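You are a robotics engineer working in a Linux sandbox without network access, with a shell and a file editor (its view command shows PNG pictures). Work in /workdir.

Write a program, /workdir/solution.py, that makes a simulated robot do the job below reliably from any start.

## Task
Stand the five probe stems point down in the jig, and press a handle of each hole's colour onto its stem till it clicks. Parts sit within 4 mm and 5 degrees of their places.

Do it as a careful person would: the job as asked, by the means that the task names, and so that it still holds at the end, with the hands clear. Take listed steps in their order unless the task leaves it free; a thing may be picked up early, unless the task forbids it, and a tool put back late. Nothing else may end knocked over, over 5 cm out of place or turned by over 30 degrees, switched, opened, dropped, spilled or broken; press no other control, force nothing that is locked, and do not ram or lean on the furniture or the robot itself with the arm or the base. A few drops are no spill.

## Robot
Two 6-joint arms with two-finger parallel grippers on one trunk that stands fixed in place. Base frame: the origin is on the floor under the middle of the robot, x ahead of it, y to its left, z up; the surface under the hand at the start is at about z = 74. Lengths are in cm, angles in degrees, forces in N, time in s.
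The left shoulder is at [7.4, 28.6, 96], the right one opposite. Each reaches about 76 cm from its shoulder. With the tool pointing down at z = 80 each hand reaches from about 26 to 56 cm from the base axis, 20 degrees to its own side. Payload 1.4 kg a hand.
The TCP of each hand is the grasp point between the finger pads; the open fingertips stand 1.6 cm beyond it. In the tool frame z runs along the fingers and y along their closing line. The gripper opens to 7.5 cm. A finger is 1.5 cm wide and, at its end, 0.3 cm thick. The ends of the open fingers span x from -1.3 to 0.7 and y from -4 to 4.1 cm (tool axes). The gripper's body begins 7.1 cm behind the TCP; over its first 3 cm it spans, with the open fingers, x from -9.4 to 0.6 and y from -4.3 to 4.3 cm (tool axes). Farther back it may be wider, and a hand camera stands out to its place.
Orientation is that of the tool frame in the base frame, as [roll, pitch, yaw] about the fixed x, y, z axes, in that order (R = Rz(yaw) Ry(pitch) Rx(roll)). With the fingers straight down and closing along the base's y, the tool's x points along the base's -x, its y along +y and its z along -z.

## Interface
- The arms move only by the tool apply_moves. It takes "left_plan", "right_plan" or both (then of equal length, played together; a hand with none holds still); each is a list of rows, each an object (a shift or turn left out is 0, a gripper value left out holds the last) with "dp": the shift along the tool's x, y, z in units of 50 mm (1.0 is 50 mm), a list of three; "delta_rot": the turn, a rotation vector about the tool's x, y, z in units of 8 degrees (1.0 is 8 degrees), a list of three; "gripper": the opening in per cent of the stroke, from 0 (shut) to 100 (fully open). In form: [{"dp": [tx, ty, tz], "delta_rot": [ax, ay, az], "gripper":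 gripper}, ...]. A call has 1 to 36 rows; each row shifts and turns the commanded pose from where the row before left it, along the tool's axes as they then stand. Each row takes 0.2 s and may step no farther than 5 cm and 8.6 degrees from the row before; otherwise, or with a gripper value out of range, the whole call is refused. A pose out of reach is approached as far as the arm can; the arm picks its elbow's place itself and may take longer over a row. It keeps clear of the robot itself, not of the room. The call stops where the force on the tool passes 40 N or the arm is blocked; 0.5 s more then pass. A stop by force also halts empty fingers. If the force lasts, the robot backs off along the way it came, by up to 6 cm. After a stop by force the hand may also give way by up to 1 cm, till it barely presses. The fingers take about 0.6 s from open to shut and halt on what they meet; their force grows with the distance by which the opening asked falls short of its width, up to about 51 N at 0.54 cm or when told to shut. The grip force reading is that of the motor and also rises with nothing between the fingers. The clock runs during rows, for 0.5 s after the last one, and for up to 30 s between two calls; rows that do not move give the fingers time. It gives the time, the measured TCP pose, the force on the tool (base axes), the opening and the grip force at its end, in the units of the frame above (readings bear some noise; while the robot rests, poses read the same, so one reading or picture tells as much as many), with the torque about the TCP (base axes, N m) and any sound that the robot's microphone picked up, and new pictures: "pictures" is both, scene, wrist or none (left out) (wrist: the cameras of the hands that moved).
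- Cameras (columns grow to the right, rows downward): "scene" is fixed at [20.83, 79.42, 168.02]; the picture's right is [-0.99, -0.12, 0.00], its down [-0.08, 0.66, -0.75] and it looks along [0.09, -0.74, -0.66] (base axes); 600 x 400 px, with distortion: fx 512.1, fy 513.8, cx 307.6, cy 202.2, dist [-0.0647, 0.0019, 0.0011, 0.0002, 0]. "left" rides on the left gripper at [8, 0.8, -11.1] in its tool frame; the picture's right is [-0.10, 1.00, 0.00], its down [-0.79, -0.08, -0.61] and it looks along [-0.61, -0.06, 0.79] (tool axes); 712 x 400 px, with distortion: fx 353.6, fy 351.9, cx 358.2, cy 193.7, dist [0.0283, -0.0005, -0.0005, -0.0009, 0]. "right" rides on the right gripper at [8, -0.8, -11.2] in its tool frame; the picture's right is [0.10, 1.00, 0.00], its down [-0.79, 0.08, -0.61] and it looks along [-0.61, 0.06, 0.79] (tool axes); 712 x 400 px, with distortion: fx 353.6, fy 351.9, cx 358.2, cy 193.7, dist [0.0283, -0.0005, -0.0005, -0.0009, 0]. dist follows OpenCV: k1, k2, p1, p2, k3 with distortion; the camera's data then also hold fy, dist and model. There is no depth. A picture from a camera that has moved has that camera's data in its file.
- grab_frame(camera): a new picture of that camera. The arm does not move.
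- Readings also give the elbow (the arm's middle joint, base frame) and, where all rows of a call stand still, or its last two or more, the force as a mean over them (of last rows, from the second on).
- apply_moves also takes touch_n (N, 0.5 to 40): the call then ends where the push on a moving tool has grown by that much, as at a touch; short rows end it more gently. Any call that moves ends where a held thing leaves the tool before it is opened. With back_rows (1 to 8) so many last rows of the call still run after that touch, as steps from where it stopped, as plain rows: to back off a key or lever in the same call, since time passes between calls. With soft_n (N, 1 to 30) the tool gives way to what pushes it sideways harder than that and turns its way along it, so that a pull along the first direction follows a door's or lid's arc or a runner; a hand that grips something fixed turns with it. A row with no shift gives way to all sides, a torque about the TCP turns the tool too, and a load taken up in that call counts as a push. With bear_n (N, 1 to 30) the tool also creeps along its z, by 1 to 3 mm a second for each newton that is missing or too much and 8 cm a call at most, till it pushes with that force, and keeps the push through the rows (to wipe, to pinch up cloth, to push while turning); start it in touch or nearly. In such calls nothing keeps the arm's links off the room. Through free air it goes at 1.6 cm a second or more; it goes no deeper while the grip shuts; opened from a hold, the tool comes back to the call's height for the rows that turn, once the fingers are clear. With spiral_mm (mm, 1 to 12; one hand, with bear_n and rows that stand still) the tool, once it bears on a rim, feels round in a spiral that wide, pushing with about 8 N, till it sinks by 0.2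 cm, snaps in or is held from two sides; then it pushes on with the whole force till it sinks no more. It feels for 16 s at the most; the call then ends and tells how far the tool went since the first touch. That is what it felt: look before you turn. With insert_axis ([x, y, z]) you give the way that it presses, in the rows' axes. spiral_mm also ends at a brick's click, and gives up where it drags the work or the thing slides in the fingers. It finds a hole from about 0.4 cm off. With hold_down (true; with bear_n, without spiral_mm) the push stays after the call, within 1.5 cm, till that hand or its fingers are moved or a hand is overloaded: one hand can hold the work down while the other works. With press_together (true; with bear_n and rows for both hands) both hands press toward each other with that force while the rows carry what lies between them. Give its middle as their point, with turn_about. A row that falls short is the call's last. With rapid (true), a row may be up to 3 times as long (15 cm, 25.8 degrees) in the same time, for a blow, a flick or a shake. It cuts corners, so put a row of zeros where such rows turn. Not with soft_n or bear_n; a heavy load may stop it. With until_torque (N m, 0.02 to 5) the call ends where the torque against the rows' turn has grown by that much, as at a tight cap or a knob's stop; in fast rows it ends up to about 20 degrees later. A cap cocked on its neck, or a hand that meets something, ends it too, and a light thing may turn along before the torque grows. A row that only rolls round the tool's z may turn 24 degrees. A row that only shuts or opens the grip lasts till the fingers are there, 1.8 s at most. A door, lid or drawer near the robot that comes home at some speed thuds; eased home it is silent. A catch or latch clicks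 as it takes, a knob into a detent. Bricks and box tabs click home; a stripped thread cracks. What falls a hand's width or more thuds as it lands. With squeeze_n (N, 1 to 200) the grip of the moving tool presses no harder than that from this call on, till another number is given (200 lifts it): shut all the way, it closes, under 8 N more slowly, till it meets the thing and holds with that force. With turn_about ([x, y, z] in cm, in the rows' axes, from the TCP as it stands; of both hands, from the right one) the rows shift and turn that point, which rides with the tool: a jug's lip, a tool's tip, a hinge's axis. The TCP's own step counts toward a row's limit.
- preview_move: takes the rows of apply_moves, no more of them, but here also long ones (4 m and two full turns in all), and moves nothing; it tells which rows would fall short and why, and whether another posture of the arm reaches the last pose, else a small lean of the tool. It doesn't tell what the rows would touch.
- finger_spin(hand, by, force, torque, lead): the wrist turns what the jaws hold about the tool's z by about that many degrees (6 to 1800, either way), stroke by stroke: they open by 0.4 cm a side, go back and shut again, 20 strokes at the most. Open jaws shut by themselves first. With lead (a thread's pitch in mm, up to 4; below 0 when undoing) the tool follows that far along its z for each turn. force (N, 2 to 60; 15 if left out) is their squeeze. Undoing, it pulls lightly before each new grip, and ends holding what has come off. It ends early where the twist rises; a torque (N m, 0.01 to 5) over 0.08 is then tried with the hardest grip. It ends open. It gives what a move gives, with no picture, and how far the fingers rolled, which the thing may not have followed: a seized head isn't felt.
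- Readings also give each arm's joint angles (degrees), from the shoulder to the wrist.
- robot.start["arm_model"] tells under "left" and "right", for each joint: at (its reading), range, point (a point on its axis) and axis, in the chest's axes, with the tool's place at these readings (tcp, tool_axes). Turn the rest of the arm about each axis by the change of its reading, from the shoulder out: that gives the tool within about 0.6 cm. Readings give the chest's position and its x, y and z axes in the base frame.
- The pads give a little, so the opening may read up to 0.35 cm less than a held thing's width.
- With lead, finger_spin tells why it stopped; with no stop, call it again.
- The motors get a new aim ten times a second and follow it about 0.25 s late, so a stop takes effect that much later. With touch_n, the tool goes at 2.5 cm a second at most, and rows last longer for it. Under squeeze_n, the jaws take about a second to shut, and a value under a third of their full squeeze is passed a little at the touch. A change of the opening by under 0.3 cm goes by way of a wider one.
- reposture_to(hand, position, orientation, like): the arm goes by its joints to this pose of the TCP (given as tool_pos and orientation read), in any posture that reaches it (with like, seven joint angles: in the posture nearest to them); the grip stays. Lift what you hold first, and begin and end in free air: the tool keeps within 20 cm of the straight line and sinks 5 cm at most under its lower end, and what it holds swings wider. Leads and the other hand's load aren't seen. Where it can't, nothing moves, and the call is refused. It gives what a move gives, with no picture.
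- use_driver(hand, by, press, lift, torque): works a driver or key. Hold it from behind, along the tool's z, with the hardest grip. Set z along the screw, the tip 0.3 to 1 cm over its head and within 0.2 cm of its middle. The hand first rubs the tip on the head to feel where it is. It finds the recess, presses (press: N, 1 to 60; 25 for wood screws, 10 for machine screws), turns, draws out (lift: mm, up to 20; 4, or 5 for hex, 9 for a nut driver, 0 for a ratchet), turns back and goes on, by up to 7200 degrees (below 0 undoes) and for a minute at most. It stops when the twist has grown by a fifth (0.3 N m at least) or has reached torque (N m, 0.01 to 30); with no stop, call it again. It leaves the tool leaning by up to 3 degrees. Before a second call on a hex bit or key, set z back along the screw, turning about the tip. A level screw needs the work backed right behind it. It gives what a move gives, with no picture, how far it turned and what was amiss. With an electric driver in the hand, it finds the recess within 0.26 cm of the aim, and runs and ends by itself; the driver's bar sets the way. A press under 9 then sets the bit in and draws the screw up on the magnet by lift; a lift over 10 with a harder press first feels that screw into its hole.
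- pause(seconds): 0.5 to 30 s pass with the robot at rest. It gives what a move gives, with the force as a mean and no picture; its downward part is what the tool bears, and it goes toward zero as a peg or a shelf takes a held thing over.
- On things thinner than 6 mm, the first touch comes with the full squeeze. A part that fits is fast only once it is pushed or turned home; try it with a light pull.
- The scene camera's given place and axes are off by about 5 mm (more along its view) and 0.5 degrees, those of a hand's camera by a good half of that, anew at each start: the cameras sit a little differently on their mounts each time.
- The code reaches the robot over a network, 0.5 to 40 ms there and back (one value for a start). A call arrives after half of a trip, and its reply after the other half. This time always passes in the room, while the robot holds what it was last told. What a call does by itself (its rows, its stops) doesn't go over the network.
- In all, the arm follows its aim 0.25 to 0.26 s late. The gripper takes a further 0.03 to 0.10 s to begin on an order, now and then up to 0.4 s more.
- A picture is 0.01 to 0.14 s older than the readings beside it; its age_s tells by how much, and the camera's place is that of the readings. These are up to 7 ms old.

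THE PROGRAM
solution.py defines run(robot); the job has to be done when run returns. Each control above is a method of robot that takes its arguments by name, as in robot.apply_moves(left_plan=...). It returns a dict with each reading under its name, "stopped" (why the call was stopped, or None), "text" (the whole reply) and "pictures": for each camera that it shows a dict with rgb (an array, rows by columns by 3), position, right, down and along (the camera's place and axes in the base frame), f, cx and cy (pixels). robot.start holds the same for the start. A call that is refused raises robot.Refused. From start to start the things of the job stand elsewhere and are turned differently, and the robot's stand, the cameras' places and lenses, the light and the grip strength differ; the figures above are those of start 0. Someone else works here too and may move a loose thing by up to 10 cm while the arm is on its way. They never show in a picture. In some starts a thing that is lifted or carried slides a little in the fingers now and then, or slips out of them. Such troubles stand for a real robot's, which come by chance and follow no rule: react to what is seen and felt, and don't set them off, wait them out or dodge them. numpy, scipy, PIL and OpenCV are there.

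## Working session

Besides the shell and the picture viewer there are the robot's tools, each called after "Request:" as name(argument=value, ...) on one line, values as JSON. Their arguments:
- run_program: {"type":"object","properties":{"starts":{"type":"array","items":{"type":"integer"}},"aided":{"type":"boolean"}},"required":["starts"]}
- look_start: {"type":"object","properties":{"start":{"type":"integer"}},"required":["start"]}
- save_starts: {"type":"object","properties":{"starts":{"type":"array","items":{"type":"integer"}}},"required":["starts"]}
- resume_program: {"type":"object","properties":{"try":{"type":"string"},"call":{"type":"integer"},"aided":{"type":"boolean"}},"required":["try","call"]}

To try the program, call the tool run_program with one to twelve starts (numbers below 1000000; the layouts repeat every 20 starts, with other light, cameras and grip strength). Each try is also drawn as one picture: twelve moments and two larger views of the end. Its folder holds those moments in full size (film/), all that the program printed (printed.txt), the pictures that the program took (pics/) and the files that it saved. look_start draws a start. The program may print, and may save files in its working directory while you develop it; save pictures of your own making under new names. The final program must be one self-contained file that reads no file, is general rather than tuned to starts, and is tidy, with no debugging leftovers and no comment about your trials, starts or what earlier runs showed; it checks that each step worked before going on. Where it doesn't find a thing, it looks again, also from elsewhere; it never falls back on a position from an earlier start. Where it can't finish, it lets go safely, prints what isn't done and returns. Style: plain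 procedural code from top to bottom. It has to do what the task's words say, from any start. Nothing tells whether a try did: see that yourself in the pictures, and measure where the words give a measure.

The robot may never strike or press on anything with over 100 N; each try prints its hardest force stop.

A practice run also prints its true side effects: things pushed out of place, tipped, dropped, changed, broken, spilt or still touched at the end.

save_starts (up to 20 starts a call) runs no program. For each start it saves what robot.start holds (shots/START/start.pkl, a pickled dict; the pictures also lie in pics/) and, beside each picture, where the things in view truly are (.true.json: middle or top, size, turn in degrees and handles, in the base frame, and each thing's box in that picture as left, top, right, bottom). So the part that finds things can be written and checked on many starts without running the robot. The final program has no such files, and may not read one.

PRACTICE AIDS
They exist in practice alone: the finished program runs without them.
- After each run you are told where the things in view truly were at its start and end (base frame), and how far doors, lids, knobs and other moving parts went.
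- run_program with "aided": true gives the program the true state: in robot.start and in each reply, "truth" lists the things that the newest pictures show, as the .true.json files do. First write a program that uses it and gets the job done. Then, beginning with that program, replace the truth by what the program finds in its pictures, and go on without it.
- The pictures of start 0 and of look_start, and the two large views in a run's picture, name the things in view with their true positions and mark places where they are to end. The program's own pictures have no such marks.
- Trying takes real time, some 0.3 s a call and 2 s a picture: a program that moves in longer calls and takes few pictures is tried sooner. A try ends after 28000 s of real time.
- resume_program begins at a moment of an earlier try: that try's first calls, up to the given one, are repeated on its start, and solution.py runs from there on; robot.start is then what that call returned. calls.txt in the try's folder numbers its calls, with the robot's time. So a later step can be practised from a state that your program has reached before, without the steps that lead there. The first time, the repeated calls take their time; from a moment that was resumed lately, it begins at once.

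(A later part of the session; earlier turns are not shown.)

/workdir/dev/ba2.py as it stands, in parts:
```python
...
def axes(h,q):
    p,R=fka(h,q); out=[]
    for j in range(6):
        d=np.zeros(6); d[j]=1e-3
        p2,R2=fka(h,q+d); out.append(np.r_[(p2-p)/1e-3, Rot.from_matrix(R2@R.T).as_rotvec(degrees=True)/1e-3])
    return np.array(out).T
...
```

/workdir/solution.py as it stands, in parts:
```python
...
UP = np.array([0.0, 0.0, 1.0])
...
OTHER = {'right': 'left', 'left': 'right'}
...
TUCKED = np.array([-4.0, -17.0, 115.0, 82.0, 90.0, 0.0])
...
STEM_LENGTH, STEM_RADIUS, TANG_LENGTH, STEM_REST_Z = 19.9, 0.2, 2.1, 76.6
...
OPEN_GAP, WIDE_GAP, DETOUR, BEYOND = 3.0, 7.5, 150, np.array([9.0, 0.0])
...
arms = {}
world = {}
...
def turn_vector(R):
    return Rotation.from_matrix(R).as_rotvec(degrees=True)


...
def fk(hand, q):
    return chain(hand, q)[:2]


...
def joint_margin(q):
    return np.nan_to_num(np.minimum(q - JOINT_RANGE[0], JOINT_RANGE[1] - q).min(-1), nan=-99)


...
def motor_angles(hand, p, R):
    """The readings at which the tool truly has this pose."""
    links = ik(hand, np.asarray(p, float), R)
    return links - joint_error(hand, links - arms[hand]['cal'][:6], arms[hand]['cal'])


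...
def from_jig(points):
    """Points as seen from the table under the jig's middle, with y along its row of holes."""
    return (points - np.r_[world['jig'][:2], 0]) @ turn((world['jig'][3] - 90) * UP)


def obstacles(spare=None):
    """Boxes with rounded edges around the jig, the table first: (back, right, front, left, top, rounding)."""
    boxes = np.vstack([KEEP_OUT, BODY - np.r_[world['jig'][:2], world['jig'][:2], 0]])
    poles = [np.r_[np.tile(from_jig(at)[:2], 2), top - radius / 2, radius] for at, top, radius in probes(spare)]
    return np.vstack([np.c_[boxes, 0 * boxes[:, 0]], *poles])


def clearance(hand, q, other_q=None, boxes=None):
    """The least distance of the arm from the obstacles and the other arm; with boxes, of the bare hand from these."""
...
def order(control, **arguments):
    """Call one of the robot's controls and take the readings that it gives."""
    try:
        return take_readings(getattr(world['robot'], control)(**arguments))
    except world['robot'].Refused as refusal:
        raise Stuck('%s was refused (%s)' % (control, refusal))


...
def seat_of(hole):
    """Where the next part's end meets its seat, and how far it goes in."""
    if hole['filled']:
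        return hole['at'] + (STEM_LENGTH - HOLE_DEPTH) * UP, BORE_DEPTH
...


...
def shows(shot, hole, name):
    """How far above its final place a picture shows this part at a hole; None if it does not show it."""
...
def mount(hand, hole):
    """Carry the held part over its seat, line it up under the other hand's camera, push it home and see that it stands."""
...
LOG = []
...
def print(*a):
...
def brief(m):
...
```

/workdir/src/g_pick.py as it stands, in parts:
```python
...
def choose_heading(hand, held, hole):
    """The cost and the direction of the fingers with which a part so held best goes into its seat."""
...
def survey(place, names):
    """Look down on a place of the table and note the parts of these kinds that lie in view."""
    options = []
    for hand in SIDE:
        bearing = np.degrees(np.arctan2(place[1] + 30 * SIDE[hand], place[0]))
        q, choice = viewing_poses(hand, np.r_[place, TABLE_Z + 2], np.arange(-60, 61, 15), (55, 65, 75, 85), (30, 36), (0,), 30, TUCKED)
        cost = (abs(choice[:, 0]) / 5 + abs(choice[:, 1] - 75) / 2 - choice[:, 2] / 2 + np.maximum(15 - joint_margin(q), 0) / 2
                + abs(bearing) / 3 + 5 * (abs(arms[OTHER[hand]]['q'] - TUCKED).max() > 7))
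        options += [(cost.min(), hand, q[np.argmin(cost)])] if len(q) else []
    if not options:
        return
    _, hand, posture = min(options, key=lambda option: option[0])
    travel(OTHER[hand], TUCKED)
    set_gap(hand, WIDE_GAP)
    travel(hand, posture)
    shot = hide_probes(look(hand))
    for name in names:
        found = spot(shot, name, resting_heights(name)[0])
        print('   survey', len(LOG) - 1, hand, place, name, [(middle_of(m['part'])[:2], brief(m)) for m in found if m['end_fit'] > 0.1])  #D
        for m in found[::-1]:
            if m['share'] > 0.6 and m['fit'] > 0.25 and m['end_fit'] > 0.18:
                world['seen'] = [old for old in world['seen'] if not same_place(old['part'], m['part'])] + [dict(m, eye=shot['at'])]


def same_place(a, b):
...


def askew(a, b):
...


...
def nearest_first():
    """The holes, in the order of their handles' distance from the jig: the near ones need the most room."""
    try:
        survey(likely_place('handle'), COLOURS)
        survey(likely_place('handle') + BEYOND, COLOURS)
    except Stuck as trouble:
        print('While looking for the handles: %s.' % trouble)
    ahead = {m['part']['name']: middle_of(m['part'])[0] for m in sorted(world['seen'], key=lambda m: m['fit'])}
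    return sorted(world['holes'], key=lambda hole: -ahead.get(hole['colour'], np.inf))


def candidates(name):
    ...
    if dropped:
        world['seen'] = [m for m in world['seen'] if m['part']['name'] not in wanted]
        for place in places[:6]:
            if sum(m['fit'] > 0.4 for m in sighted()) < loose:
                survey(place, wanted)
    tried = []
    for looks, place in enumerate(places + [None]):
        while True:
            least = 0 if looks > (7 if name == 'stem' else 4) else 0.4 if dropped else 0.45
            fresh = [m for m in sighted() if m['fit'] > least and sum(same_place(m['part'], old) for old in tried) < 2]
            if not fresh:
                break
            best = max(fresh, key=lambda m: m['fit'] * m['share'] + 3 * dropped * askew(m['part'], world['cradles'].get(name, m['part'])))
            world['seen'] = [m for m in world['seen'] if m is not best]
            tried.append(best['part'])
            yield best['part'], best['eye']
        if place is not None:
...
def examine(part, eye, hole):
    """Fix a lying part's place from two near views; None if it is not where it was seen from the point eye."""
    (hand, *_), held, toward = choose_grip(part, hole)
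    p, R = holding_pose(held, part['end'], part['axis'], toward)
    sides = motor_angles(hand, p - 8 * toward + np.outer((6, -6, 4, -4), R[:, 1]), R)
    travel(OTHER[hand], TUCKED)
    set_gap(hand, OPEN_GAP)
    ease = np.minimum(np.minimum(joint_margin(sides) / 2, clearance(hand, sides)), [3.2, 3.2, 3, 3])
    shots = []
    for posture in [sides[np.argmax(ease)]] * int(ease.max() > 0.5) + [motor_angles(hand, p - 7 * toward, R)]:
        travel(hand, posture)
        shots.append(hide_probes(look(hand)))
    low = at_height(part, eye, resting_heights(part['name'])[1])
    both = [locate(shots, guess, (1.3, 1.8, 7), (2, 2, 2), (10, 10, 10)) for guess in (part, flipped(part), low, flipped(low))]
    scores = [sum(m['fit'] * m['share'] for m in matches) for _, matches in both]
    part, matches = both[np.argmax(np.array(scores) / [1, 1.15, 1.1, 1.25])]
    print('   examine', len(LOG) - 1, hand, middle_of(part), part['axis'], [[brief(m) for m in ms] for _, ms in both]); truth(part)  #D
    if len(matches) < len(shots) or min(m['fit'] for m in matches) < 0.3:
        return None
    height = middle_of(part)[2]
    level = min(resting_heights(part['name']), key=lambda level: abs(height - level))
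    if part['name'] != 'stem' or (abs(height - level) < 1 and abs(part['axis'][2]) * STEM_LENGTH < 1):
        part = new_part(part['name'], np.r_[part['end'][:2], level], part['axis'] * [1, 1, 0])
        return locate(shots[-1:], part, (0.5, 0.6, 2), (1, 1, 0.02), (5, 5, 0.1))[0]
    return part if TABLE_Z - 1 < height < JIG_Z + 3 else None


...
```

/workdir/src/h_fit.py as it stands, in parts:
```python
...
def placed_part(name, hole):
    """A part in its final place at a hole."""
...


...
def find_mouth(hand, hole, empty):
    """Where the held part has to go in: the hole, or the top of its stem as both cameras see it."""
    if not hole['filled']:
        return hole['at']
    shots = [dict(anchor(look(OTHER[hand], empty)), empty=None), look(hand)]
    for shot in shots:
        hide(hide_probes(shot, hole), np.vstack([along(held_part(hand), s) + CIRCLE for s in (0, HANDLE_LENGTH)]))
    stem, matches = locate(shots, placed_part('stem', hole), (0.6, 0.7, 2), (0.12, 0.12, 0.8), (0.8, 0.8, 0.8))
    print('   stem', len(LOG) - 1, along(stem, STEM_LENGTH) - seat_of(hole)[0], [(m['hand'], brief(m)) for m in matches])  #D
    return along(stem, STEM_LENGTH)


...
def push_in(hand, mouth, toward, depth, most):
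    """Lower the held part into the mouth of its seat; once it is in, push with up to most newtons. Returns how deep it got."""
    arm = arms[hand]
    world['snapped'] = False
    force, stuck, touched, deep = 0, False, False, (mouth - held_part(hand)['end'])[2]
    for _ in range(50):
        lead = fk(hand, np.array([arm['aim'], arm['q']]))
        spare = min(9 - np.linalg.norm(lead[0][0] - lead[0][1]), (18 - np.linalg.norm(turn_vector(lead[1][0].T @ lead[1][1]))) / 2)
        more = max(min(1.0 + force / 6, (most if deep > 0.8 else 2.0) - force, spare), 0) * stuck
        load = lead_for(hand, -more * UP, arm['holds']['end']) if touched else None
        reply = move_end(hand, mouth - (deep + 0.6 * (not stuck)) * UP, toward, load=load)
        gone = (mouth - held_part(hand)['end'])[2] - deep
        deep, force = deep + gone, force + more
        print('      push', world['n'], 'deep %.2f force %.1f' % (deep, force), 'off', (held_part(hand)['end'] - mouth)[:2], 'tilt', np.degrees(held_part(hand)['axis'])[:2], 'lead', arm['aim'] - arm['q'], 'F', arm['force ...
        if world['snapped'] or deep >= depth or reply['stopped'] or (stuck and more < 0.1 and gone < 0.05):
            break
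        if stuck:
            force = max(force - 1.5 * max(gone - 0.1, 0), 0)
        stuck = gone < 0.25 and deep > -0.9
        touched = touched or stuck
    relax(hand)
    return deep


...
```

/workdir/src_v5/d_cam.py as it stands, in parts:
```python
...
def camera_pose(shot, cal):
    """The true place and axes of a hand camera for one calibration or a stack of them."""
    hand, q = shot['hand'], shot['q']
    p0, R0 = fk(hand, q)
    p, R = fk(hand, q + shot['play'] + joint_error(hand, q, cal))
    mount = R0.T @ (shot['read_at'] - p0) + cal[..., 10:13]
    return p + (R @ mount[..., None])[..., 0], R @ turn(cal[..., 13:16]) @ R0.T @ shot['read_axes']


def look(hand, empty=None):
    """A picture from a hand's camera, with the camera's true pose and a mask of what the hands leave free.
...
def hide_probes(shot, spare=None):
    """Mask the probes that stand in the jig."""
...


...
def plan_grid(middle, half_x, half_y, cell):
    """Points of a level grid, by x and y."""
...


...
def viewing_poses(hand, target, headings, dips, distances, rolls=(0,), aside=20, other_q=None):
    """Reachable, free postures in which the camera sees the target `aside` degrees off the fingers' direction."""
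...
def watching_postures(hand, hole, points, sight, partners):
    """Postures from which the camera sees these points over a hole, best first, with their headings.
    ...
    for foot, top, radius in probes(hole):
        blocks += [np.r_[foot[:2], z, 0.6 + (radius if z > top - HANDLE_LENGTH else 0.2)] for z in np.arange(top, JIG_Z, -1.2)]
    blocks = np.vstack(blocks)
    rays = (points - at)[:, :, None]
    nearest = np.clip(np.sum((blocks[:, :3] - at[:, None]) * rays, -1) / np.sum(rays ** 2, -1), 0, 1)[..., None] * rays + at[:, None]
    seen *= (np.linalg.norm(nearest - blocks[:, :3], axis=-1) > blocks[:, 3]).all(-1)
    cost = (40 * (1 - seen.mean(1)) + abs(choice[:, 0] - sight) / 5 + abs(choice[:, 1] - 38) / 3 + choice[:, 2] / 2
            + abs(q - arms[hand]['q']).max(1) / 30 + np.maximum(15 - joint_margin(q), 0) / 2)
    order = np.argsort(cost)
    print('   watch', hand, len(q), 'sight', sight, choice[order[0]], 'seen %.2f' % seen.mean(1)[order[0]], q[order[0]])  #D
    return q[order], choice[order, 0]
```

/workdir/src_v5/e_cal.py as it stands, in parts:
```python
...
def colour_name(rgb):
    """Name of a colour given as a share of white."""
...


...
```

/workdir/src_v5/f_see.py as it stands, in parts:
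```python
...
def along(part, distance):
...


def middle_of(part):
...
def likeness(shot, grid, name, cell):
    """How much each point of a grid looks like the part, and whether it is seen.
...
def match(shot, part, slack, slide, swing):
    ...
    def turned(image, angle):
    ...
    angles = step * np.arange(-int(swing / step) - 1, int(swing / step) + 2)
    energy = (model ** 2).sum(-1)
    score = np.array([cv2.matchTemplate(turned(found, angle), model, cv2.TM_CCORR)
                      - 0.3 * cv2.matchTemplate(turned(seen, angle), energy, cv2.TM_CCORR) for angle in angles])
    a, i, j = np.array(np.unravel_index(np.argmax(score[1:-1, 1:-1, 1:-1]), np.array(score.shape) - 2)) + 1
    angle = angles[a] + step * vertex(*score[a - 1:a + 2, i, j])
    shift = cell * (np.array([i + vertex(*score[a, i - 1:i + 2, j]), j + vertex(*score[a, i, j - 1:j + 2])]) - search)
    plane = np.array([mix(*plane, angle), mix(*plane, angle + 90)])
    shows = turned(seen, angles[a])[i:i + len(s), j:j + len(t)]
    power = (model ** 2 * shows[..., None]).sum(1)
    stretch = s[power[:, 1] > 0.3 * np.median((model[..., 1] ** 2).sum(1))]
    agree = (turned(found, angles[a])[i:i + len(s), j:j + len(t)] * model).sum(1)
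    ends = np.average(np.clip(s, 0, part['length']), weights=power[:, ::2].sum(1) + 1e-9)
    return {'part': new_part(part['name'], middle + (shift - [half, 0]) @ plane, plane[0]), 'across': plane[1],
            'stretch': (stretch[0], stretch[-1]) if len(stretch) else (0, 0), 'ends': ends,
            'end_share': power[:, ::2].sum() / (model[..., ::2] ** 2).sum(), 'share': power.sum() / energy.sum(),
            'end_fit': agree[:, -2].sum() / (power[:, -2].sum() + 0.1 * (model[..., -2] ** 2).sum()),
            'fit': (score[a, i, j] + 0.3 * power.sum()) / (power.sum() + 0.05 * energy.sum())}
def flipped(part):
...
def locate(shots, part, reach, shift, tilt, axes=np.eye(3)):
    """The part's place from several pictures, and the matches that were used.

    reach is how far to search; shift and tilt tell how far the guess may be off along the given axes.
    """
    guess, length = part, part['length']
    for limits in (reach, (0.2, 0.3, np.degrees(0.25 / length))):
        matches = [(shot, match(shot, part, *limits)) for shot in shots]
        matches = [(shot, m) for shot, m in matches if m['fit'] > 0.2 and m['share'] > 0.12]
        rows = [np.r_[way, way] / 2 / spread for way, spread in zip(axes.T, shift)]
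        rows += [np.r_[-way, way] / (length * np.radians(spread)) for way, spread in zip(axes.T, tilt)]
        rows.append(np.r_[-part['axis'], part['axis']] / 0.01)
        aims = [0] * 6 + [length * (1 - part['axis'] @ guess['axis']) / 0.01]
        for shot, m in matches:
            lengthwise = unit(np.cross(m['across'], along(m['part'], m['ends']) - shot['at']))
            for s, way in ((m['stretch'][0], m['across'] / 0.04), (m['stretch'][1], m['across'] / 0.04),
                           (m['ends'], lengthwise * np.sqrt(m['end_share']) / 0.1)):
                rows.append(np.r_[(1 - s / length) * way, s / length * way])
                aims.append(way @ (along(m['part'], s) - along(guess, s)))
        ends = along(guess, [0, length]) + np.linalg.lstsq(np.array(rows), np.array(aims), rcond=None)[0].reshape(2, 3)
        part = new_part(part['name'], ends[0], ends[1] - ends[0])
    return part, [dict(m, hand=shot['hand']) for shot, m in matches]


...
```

```bash
cd /workdir && cp -r src src_v6 && python3 - <<'E'
def edit(p,*pairs):
    s=open(p).read()
    for old,new in pairs:
        assert s.count(old)==1,(p,old)
        s=s.replace(old,new)
    open(p,'w').write(s)
edit('src/g_pick.py',
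("""            if m['share'] > 0.6 and m['fit'] > 0.25 and m['end_fit'] > 0.18:
                world['seen'] = [old for old in world['seen'] if not same_place(old['part'], m['part'])] + [dict(m, eye=shot['at'])]

""","""            if m['share'] > 0.6 and m['fit'] > 0.25 and m['end_fit'] > 0.18 and not on_fixture(m['part']):
                world['seen'] = [old for old in world['seen'] if not same_place(old['part'], m['part'])]
                world['seen'].append(dict(m, eye=shot['at']))


def on_fixture(part):
    \"\"\"Whether a sighting lies on the jig or on the blocks beside it, whose edges and labels can look like parts.\"\"\"
    x, y, _ = from_jig(middle_of(part))
    return (abs(x) < 4.7 and abs(y) < 16) or (x > -6 and y > 22)

"""),
("""least = 0 if looks > (7 if name == 'stem' else 4) else 0.4 if dropped else 0.45""","""least = 0 if looks > 7 else 0.45 if name == 'stem' and not dropped else 0.38"""),
("""-ahead.get(hole['colour'], np.inf))""","""-ahead.get(hole['colour'], 0))"""),
)
edit('src/d_cam.py',
("""    order = np.argsort(cost)
    print('   watch', hand, len(q), 'sight', sight, choice[order[0]], 'seen %.2f' % seen.mean(1)[order[0]], q[order[0]])  #D
    return q[order], choice[order, 0]""","""    ranking = np.argsort(cost)
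    print('   watch', hand, len(q), 'sight', sight, choice[ranking[0]], 'seen %.2f' % seen.mean(1)[ranking[0]], q[ranking[0]])  #D
    return q[ranking], choice[ranking, 0]"""),
("""    mount = R0.T @ (shot['read_at'] - p0) + cal[..., 10:13]
    return p + (R @ mount[..., None])""","""    offset = R0.T @ (shot['read_at'] - p0) + cal[..., 10:13]
    return p + (R @ offset[..., None])"""))
edit('src/f_see.py',
("""    shows = turned(seen, angles[a])[i:i + len(s), j:j + len(t)]
    power = (model ** 2 * shows[..., None]).sum(1)""","""    visible = turned(seen, angles[a])[i:i + len(s), j:j + len(t)]
    power = (model ** 2 * visible[..., None]).sum(1)"""))
E
cat > final.py <<'E'
import glob, re
text = '\n\n\n'.join(open(f).read().strip('\n') for f in sorted(glob.glob('/workdir/src/[a-y]_*.py'))) + '\n'
text = ''.join(line for line in text.splitlines(True) if not line.rstrip().endswith('#D'))
open('/workdir/solution.py', 'w').write(text)
compile(text, 'solution.py', 'exec')
E
python3 final.py; wc -l solution.py; python3 -m pyflakes solution.py 2>&1 | head; for f in src/*.py; do awk -v f=$f 'length>125 && !/#D$/ {print f":"NR":"$0}' $f; done
```

```text
1387 solution.py
python3.13: No module named pyflakes
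src/d_cam.py:84:    x, y = np.meshgrid(np.arange(-half_x, half_x + cell / 2, cell), np.arange(-half_y, half_y + cell / 2, cell), indexing='ij')
src/d_cam.py:117:    found = [viewing_poses(hand, points.mean(0), sight + np.arange(-40, 41, 10), (22, 30, 38, 46), (20, 24, 28, 33), np.arange(-105, 106, 15), aside, partners[0])
src/d_cam.py:133:        blocks += [np.r_[foot[:2], z, 0.6 + (radius if z > top - HANDLE_LENGTH else 0.2)] for z in np.arange(top, JIG_Z, -1.2)]
src/d_cam.py:136:    nearest = np.clip(np.sum((blocks[:, :3] - at[:, None]) * rays, -1) / np.sum(rays ** 2, -1), 0, 1)[..., None] * rays + at[:, None]
src/e_cal.py:23:    score = cv2.filter2D(low, -1, pattern) / np.linalg.norm(pattern) / np.sqrt(np.maximum(spread, 0) + 0.02 ** 2 * window.sum())
src/e_cal.py:32:            rings.append((colour_name(np.median(patch[band > 0.9], axis=0) / np.maximum(white, 1)), grid[i, j] + cell * np.array(shift)))
src/e_cal.py:38:    for hand, x, y in (('right', 50, -5), ('right', 55, -12), ('right', 45, 2), ('left', 50, 0), ('left', 55, 12), ('right', 45, -20)):
src/e_cal.py:54:                        world['holes'] = [{'colour': name, 'at': at, 'filled': False, 'capped': False, 'clicked': False} for name, at in row]
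src/e_cal.py:108:    options = np.vstack([viewing_poses(hand, hole['at'], headings, (30, 42, 55, 68, 80), (20, 26, 33), np.arange(-90, 91, 30))[0]
src/f_see.py:34:                   'black': np.minimum((0.62 - view.max(-1) / shot['white']) / 0.3, (0.9 - np.ptp(log, axis=-1)) / 0.5)}[name]]
src/f_see.py:59:    layers, seen = likeness(shot, middle + plan_grid(np.zeros(3), *(outer * cell), cell)[..., :2] @ plane, part['name'], cell)
src/f_see.py:67:    widths = np.sqrt(np.maximum(np.interp(discs, *part['outline']) ** 2 - (np.maximum(abs(s[:, None] - discs) - cell, 0) * slant) ** 2, 0))
src/f_see.py:128:        guesses = [(grid[i, j], axes[np.argmax(np.array(scores)[:, i, j])]) for i, j in peaks(np.max(scores, axis=0), 0.5, 31)[:4]]
src/f_see.py:177:    off = [at - places[name] for name, at in find_rings(shot, world['jig'], 5, 14) if np.linalg.norm(at - places[name]) < 0.7]
src/g_pick.py:23:    q = np.array([motor_angles(hand, p + height * UP - back * R[..., 2], R) for height, back in ((4, 0), (-depth, 0), (0, 5))])
src/g_pick.py:50:        cost = (min(choose_heading(hand, held, hole)[0], DETOUR) + np.maximum(15 - margin, 0) + 3 * np.maximum(3.5 - room, 0) ** 2
src/g_pick.py:51:                + abs(rolls) * (8 if flat else 0.5 if stem else 1) + abs(lean - (5 if flat else 20)) / (2 if stem else 3) + max(-lean, 0)
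src/g_pick.py:84:        q, choice = viewing_poses(hand, np.r_[place, TABLE_Z + 2], np.arange(-60, 61, 15), (55, 65, 75, 85), (30, 36), (0,), 30, TUCKED)
src/g_pick.py:85:        cost = (abs(choice[:, 0]) / 5 + abs(choice[:, 1] - 75) / 2 - choice[:, 2] / 2 + np.maximum(15 - joint_margin(q), 0) / 2
src/g_pick.py:159:            best = max(fresh, key=lambda m: m['fit'] * m['share'] + 3 * dropped * askew(m['part'], world['cradles'].get(name, m['part'])))
src/g_pick.py:180:    both = [locate(shots, guess, (1.3, 1.8, 7), (2, 2, 2), (10, 10, 10)) for guess in (part, flipped(part), low, flipped(low))]
src/g_pick.py:239:    seen, matches = locate([hide_probes(look(hand))], carried(arm['holds'], *pose), (0.35, 0.4, 2), (0.1, 0.15, 0.03), (0.3, 0.7, 0.3), pose[1])
src/g_pick.py:273:        if effort < least and joint_margin(q).min() > 4 and clearance(hand, q[1]) > 0 and clearance(hand, q[0], TUCKED, obstacles()[1:]) > 0:
src/h_fit.py:92:    """Lower the held part into the mouth of its seat; once it is in, push with up to most newtons. Returns how deep it got."""
src/h_fit.py:98:        spare = min(9 - np.linalg.norm(lead[0][0] - lead[0][1]), (18 - np.linalg.norm(turn_vector(lead[1][0].T @ lead[1][1]))) / 2)
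src/h_fit.py:144:        views, sights = watching_postures(eye, hole, mouth + np.outer(heights, UP), angle - 90 * SIDE[hand], [*postures, waiting])
src/h_fit.py:184:    part, _ = locate([hide_probes(look(hand), hole)], part, (0.8, 0.8, 3), (0.3, 0.6, 0.1), (0.5, 0.5, 0.5), frame(UP, toward))
```

```bash
cd /workdir && cp solution.py /tmp/before.py && python3 - <<'E'
def wrap(p,*cuts):
    L=open(p).read().split('\n')
    for key,at,opener in cuts:
        k=[i for i,l in enumerate(L) if key in l and len(l)>118 and not l.endswith('#D')]
        assert len(k)==1,(p,key,k)
        l=L[k[0]]; j=l.rindex(at); col=l.index(opener)+len(opener)
        L[k[0]:k[0]+1]=[l[:j].rstrip(),' '*col+l[j:]]
    open(p,'w').write('\n'.join(L))
def edit(p,*pairs):
    s=open(p).read()
    for old,new in pairs:
        assert s.count(old)==1,(p,old)
        s=s.replace(old,new)
    open(p,'w').write(s)
wrap('src/d_cam.py',
 ("x, y = np.meshgrid(np.arange(-half_x","indexing='ij'","np.meshgrid("),
 ("blocks += [np.r_[foot[:2], z","for z in","blocks += ["))
edit('src/d_cam.py',
("""    found = [viewing_poses(hand, points.mean(0), sight + np.arange(-40, 41, 10), (22, 30, 38, 46), (20, 24, 28, 33), np.arange(-105, 106, 15), aside, partners[0])
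             for aside in (16, 22, 36)]""",
"""    found = [viewing_poses(hand, points.mean(0), sight + np.arange(-40, 41, 10), (22, 30, 38, 46), (20, 24, 28, 33),
                           np.arange(-105, 106, 15), aside, partners[0]) for aside in (16, 22, 36)]"""),
("""    nearest = np.clip(np.sum((blocks[:, :3] - at[:, None]) * rays, -1) / np.sum(rays ** 2, -1), 0, 1)[..., None] * rays + at[:, None]
""","""    share = np.clip(np.sum((blocks[:, :3] - at[:, None]) * rays, -1) / np.sum(rays ** 2, -1), 0, 1)
    nearest = share[..., None] * rays + at[:, None]
"""))
wrap('src/e_cal.py',
 ("for hand, x, y in (('right', 50, -5)","('left', 50, 0)","for hand, x, y in ("),
 ("world['holes'] = [{'colour'","for name, at in row","world['holes'] = ["))
edit('src/e_cal.py',
("""    score = cv2.filter2D(low, -1, pattern) / np.linalg.norm(pattern) / np.sqrt(np.maximum(spread, 0) + 0.02 ** 2 * window.sum())
""","""    contrast = np.sqrt(np.maximum(spread, 0) + 0.02 ** 2 * window.sum())
    score = cv2.filter2D(low, -1, pattern) / np.linalg.norm(pattern) / contrast
"""),
("""            rings.append((colour_name(np.median(patch[band > 0.9], axis=0) / np.maximum(white, 1)), grid[i, j] + cell * np.array(shift)))
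""","""            colour = colour_name(np.median(patch[band > 0.9], axis=0) / np.maximum(white, 1))
            rings.append((colour, grid[i, j] + cell * np.array(shift)))
"""),
("""    options = np.vstack([viewing_poses(hand, hole['at'], headings, (30, 42, 55, 68, 80), (20, 26, 33), np.arange(-90, 91, 30))[0]
                         for hole in world['holes'][1:4]])""",
"""    options = np.vstack([viewing_poses(hand, hole['at'], headings, (30, 42, 55, 68, 80), (20, 26, 33),
                                       np.arange(-90, 91, 30))[0] for hole in world['holes'][1:4]])"""))
wrap('src/f_see.py',
 ("'black': np.minimum(","(0.9 - np.ptp","'black': np.minimum("),
 ("guesses = [(grid[i, j], axes[","for i, j in peaks","guesses = ["),
 ("off = [at - places[name]","if np.linalg.norm","off = ["))
edit('src/f_see.py',
("""    layers, seen = likeness(shot, middle + plan_grid(np.zeros(3), *(outer * cell), cell)[..., :2] @ plane, part['name'], cell)
""","""    grid = middle + plan_grid(np.zeros(3), *(outer * cell), cell)[..., :2] @ plane
    layers, seen = likeness(shot, grid, part['name'], cell)
"""),
("""    widths = np.sqrt(np.maximum(np.interp(discs, *part['outline']) ** 2 - (np.maximum(abs(s[:, None] - discs) - cell, 0) * slant) ** 2, 0))
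""","""    off_disc = np.maximum(abs(s[:, None] - discs) - cell, 0) * slant
    widths = np.sqrt(np.maximum(np.interp(discs, *part['outline']) ** 2 - off_disc ** 2, 0))
"""))
wrap('src/g_pick.py',
 ("q = np.array([motor_angles(hand, p + height * UP - back","for height, back","np.array(["),
 ("q, choice = viewing_poses(hand, np.r_[place","(30, 36), (0,)","viewing_poses("),
 ("seen, matches = locate([hide_probes(look(hand))], carried","(0.35, 0.4, 2)","locate("))
edit('src/g_pick.py',
("""        cost = (min(choose_heading(hand, held, hole)[0], DETOUR) + np.maximum(15 - margin, 0) + 3 * np.maximum(3.5 - room, 0) ** 2
                + abs(rolls) * (8 if flat else 0.5 if stem else 1) + abs(lean - (5 if flat else 20)) / (2 if stem else 3) + max(-lean, 0)
                + 4 * abs(slide))""",
"""        cost = (min(choose_heading(hand, held, hole)[0], DETOUR) + np.maximum(15 - margin, 0)
                + 3 * np.maximum(3.5 - room, 0) ** 2 + abs(rolls) * (8 if flat else 0.5 if stem else 1)
                + abs(lean - (5 if flat else 20)) / (2 if stem else 3) + max(-lean, 0) + 4 * abs(slide))"""),
("""        cost = (abs(choice[:, 0]) / 5 + abs(choice[:, 1] - 75) / 2 - choice[:, 2] / 2 + np.maximum(15 - joint_margin(q), 0) / 2
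                + abs(bearing) / 3 + 5 * (abs(arms[OTHER[hand]]['q'] - TUCKED).max() > 7))""",
"""        cost = (abs(choice[:, 0]) / 5 + abs(choice[:, 1] - 75) / 2 - choice[:, 2] / 2
                + np.maximum(15 - joint_margin(q), 0) / 2 + abs(bearing) / 3
                + 5 * (abs(arms[OTHER[hand]]['q'] - TUCKED).max() > 7))"""),
("""            best = max(fresh, key=lambda m: m['fit'] * m['share'] + 3 * dropped * askew(m['part'], world['cradles'].get(name, m['part'])))
""","""            cradle = world['cradles'].get(name) if dropped else None
            best = max(fresh, key=lambda m: m['fit'] * m['share'] + (3 * askew(m['part'], cradle) if cradle else 0))
"""),
("""    both = [locate(shots, guess, (1.3, 1.8, 7), (2, 2, 2), (10, 10, 10)) for guess in (part, flipped(part), low, flipped(low))]
    scores = [sum(m['fit'] * m['share'] for m in matches) for _, matches in both]
    part, matches = both[""","""    guesses = (part, flipped(part), low, flipped(low))
    results = [locate(shots, guess, (1.3, 1.8, 7), (2, 2, 2), (10, 10, 10)) for guess in guesses]
    scores = [sum(m['fit'] * m['share'] for m in matches) for _, matches in results]
    part, matches = results["""),
("for _, ms in both]","for _, ms in results]"),
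("""        if effort < least and joint_margin(q).min() > 4 and clearance(hand, q[1]) > 0 and clearance(hand, q[0], TUCKED, obstacles()[1:]) > 0:
""","""        if (effort < least and joint_margin(q).min() > 4 and clearance(hand, q[1]) > 0
                and clearance(hand, q[0], TUCKED, obstacles()[1:]) > 0):
"""))
wrap('src/h_fit.py',
 ("views, sights = watching_postures(","[*postures, waiting]","watching_postures("),
 ("part, _ = locate([hide_probes(look(hand), hole)]","(0.8, 0.8, 3)","locate("))
edit('src/h_fit.py',
('''"""Lower the held part into the mouth of its seat; once it is in, push with up to most newtons. Returns how deep it got."""''',
 '''"""Lower the held part into its seat; once it is in, push with up to most newtons. Returns how deep it got."""'''),
("""        lead = fk(hand, np.array([arm['aim'], arm['q']]))
        spare = min(9 - np.linalg.norm(lead[0][0] - lead[0][1]), (18 - np.linalg.norm(turn_vector(lead[1][0].T @ lead[1][1]))) / 2)
""","""        p, R = fk(hand, np.array([arm['aim'], arm['q']]))
        spare = min(9 - np.linalg.norm(p[0] - p[1]), (18 - np.linalg.norm(turn_vector(R[0].T @ R[1]))) / 2)
"""))
E
python3 final.py; awk 'length>125' solution.py; diff /tmp/before.py solution.py | grep '^>' | cut -c1-130; grep -n "#" solution.py | grep -v -- "-----"; python3 - <<'E'
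import ast,re,builtins
src=open('/workdir/solution.py').read(); t=ast.parse(src)
top=[n.name for n in t.body if isinstance(n,(ast.FunctionDef,ast.ClassDef))]
for n in t.body:
    if isinstance(n,ast.Assign):
        top+= [x.id for x in ast.walk(n.targets[0]) if isinstance(x,ast.Name)]
loads=[x.id for x in ast.walk(t) if isinstance(x,ast.Name) and isinstance(x.ctx,ast.Load)]
print('unused top:',[n for n in top if n not in loads])
for f in t.body:
    if isinstance(f,ast.FunctionDef):
        st={x.id for x in ast.walk(f) if isinstance(x,ast.Name) and isinstance(x.ctx,ast.Store)}|{a.arg for g in ast.walk(f) if isinstance(g,(ast.FunctionDef,ast.Lambda)) for a in g.args.args}|{g.name for g in ast.walk(f) if isinstance(g,ast.FunctionDef) and g is not f}|{g.name for g in ast.walk(f) if isinstance(g,ast.ExceptHandler) and g.name}
        ld={x.id for x in ast.walk(f) if isinstance(x,ast.Name) and isinstance(x.ctx,ast.Load)}
        un=st-ld-{'_'}; und=ld-st-set(top)-set(dir(builtins))-{'np','cv2','Rotation','product'}; sh=st&set(top)
        if un or und or sh: print(f.name,'unused',un,'undefined',und,'shadows',sh)
E
```

```text
>     x, y = np.meshgrid(np.arange(-half_x, half_x + cell / 2, cell), np.arange(-half_y, half_y + cell / 2, cell),
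>                        indexing='ij')
>     found = [viewing_poses(hand, points.mean(0), sight + np.arange(-40, 41, 10), (22, 30, 38, 46), (20, 24, 28, 33),
>                            np.arange(-105, 106, 15), aside, partners[0]) for aside in (16, 22, 36)]
>         blocks += [np.r_[foot[:2], z, 0.6 + (radius if z > top - HANDLE_LENGTH else 0.2)]
>                    for z in np.arange(top, JIG_Z, -1.2)]
>     share = np.clip(np.sum((blocks[:, :3] - at[:, None]) * rays, -1) / np.sum(rays ** 2, -1), 0, 1)
>     nearest = share[..., None] * rays + at[:, None]
>     contrast = np.sqrt(np.maximum(spread, 0) + 0.02 ** 2 * window.sum())
>     score = cv2.filter2D(low, -1, pattern) / np.linalg.norm(pattern) / contrast
>             colour = colour_name(np.median(patch[band > 0.9], axis=0) / np.maximum(white, 1))
>             rings.append((colour, grid[i, j] + cell * np.array(shift)))
>     for hand, x, y in (('right', 50, -5), ('right', 55, -12), ('right', 45, 2),
>                        ('left', 50, 0), ('left', 55, 12), ('right', 45, -20)):
>                         world['holes'] = [{'colour': name, 'at': at, 'filled': False, 'capped': False, 'clicked': False}
>                                           for name, at in row]
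>     options = np.vstack([viewing_poses(hand, hole['at'], headings, (30, 42, 55, 68, 80), (20, 26, 33),
>                                        np.arange(-90, 91, 30))[0] for hole in world['holes'][1:4]])
>                    'black': np.minimum((0.62 - view.max(-1) / shot['white']) / 0.3,
>                                        (0.9 - np.ptp(log, axis=-1)) / 0.5)}[name]]
>     grid = middle + plan_grid(np.zeros(3), *(outer * cell), cell)[..., :2] @ plane
>     layers, seen = likeness(shot, grid, part['name'], cell)
>     off_disc = np.maximum(abs(s[:, None] - discs) - cell, 0) * slant
>     widths = np.sqrt(np.maximum(np.interp(discs, *part['outline']) ** 2 - off_disc ** 2, 0))
>         guesses = [(grid[i, j], axes[np.argmax(np.array(scores)[:, i, j])])
>                    for i, j in peaks(np.max(scores, axis=0), 0.5, 31)[:4]]
>     off = [at - places[name] for name, at in find_rings(shot, world['jig'], 5, 14)
>            if np.linalg.norm(at - places[name]) < 0.7]
>     q = np.array([motor_angles(hand, p + height * UP - back * R[..., 2], R)
>                   for height, back in ((4, 0), (-depth, 0), (0, 5))])
>         cost = (min(choose_heading(hand, held, hole)[0], DETOUR) + np.maximum(15 - margin, 0)
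>                 + 3 * np.maximum(3.5 - room, 0) ** 2 + abs(rolls) * (8 if flat else 0.5 if stem else 1)
>                 + abs(lean - (5 if flat else 20)) / (2 if stem else 3) + max(-lean, 0) + 4 * abs(slide))
>         q, choice = viewing_poses(hand, np.r_[place, TABLE_Z + 2], np.arange(-60, 61, 15), (55, 65, 75, 85),
>                                   (30, 36), (0,), 30, TUCKED)
>         cost = (abs(choice[:, 0]) / 5 + abs(choice[:, 1] - 75) / 2 - choice[:, 2] / 2
>                 + np.maximum(15 - joint_margin(q), 0) / 2 + abs(bearing) / 3
>                 + 5 * (abs(arms[OTHER[hand]]['q'] - TUCKED).max() > 7))
>             cradle = world['cradles'].get(name) if dropped else None
>             best = max(fresh, key=lambda m: m['fit'] * m['share'] + (3 * askew(m['part'], cradle) if cradle else 0))
>     guesses = (part, flipped(part), low, flipped(low))
>     results = [locate(shots, guess, (1.3, 1.8, 7), (2, 2, 2), (10, 10, 10)) for guess in guesses]
>     scores = [sum(m['fit'] * m['share'] for m in matches) for _, matches in results]
>     part, matches = results[np.argmax(np.array(scores) / [1, 1.15, 1.1, 1.25])]
>     seen, matches = locate([hide_probes(look(hand))], carried(arm['holds'], *pose),
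>                            (0.35, 0.4, 2), (0.1, 0.15, 0.03), (0.3, 0.7, 0.3), pose[1])
>         if (effort < least and joint_margin(q).min() > 4 and clearance(hand, q[1]) > 0
>                 and clearance(hand, q[0], TUCKED, obstacles()[1:]) > 0):
>     """Lower the held part into its seat; once it is in, push with up to most newtons. Returns how deep it got."""
>         p, R = fk(hand, np.array([arm['aim'], arm['q']]))
>         spare = min(9 - np.linalg.norm(p[0] - p[1]), (18 - np.linalg.norm(turn_vector(R[0].T @ R[1]))) / 2)
>         views, sights = watching_postures(eye, hole, mouth + np.outer(heights, UP), angle - 90 * SIDE[hand],
>                                           [*postures, waiting])
>     part, _ = locate([hide_probes(look(hand), hole)], part,
>                      (0.8, 0.8, 3), (0.3, 0.6, 0.1), (0.5, 0.5, 0.5), frame(UP, toward))
18:# The arm: link lengths, joint ranges, play in the gears and the tucked-in posture.
26:# What is calibrated for each arm: six joint offsets, the sag of four joints, the camera's mount.
30:# The parts.
37:# The fingers' opening to grasp and to look; the cost of a grip that only turns a part round;
38:# the step from a place of the table to the one that the fingers hide from the camera.
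41:# Boxes that the arms keep out of, around the jig's middle: (back, right, front, left, top).
unused top: ['run']
order unused set() undefined {'arguments'} shadows set()
find_mouth unused {'matches'} undefined set() shadows set()
```

```bash
cd /workdir && python3 - <<'E'
def edit(p,*pairs):
    s=open(p).read()
    for old,new in pairs:
        assert s.count(old)==1,(p,old)
        s=s.replace(old,new)
    open(p,'w').write(s)
edit('src/h_fit.py',
("""    stem, matches = locate(shots, placed_part('stem', hole), (0.6, 0.7, 2), (0.12, 0.12, 0.8), (0.8, 0.8, 0.8))
    print('   stem', len(LOG) - 1, along(stem, STEM_LENGTH) - seat_of(hole)[0], [(m['hand'], brief(m)) for m in matches])  #D
""","""    stem, _ = locate(shots, placed_part('stem', hole), (0.6, 0.7, 2), (0.12, 0.12, 0.8), (0.8, 0.8, 0.8))
    print('   stem', len(LOG) - 1, along(stem, STEM_LENGTH) - seat_of(hole)[0], [brief(m) for m in _])  #D
"""))
edit('src/f_see.py',("return part, [dict(m, hand=shot['hand']) for shot, m in matches]","return part, [m for _, m in matches]"))
E
python3 final.py && grep -nE "open\(|pickle|truth|LOG|#D|brief|\['n'\]|\['t'\]|rooms" solution.py; grep -n "print(" solution.py; wc solution.py; md5sum solution.py; sed -n 1,16p solution.py; tail -75 solution.py
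```

```text
642:            print('One view of the jig is left out: %s.' % trouble)
978:        print('While looking for the handles: %s.' % trouble)
1144:    print('At the %s hole: %s.' % (hole['colour'], why))
1356:                print('While clearing the %s arm: %s.' % (hand, trouble))
1384:            print('At the %s hole: %s.' % (hole['colour'], trouble))
1392:        print('Nothing is done: %s.' % trouble)
1403:            print('All five probes stand in the jig, and each handle has clicked.')
1408:            print('Not done: the %s hole lacks %s.' % (hole['colour'], lack))
 1408  9142 68659 solution.py
228380f85bc8e8a42283e2d049e32aa2  solution.py
"""Stand five probe stems in the jig and press the matching handle onto each.

Lengths are in cm, angles in degrees. The arms first calibrate themselves on the jig's rings;
every part is then placed by comparing it with its seat in the hand cameras' pictures.
"""
from itertools import product

import cv2
import numpy as np
from scipy.spatial.transform import Rotation

UP = np.array([0.0, 0.0, 1.0])
CIRCLE = np.array([[np.cos(a), np.sin(a), 0] for a in np.radians(np.arange(0, 360, 45))])
SIDE = {'right': 1, 'left': -1}
OTHER = {'right': 'left', 'left': 'right'}
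COLOURS = ('red', 'yellow', 'green', 'blue', 'black')
            hole['clicked'] = world['snapped']
    finally:
        let_go(hand, hole['colour'])


# ---------------------------------------------------------------- the job

def make_safe():
    """Back the hands off the work, put down what they hold and tuck the arms in."""
    for hand, arm in sorted(arms.items(), key=lambda item: item[1]['holds'] is not None):
        for attempt in range(3):
            try:
                if attempt or clearance(hand, arm['q']) < 1.5 or (arm['gap'] < 2 and not arm['holds']):
                    relax(hand)
                    if not arm['holds']:
                        set_gap(hand, OPEN_GAP - 0.4)
                    withdraw(hand, *((0, 5) if arm['holds'] else (5, 1)))
                if arm['holds']:
                    lay_back(hand)
                travel(hand, TUCKED)
                break
            except Stuck as trouble:
                print('While clearing the %s arm: %s.' % (hand, trouble))


def fit_part(name, hole, sure):
    """Fetch a part and fit it at a hole; where it is not sure what stands there, look first."""
    state = 'filled' if name == 'stem' else 'capped'
    world['failed'] = []
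    for attempt in range(5):
        try:
            if not sure:
                hole[state] = True
                proud = inspect(hole, name)
                hole[state] = proud is not None or hole['clicked']
            if not hole[state]:
                sure = True
                hand = fetch(name, hole)
                if hand is None:
                    return
                sure = False
                sure = mount(hand, hole)
            elif name != 'stem' and not hole['clicked']:
                press_again(hole, proud, (20, 30, 10)[attempt % 3])
            else:
                return
            if sure and (name == 'stem' or hole['clicked']):
                return
            sure = False
        except Stuck as trouble:
            print('At the %s hole: %s.' % (hole['colour'], trouble))
            make_safe()


def run(robot):
    try:
        begin(robot)
    except Stuck as trouble:
        print('Nothing is done: %s.' % trouble)
        return
    for first_round in (True, False):
        for hole in world['holes']:
            if not hole['capped']:
                fit_part('stem', hole, first_round)
        for hole in nearest_first():
            if hole['filled'] and not hole['clicked']:
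                fit_part(hole['colour'], hole, first_round)
        make_safe()
        if all(hole['clicked'] for hole in world['holes']):
            print('All five probes stand in the jig, and each handle has clicked.')
            return
    for hole in world['holes']:
        if not hole['clicked']:
            lack = 'a click of its handle' if hole['capped'] else 'its handle' if hole['filled'] else 'its stem and handle'
            print('Not done: the %s hole lacks %s.' % (hole['colour'], lack))
```

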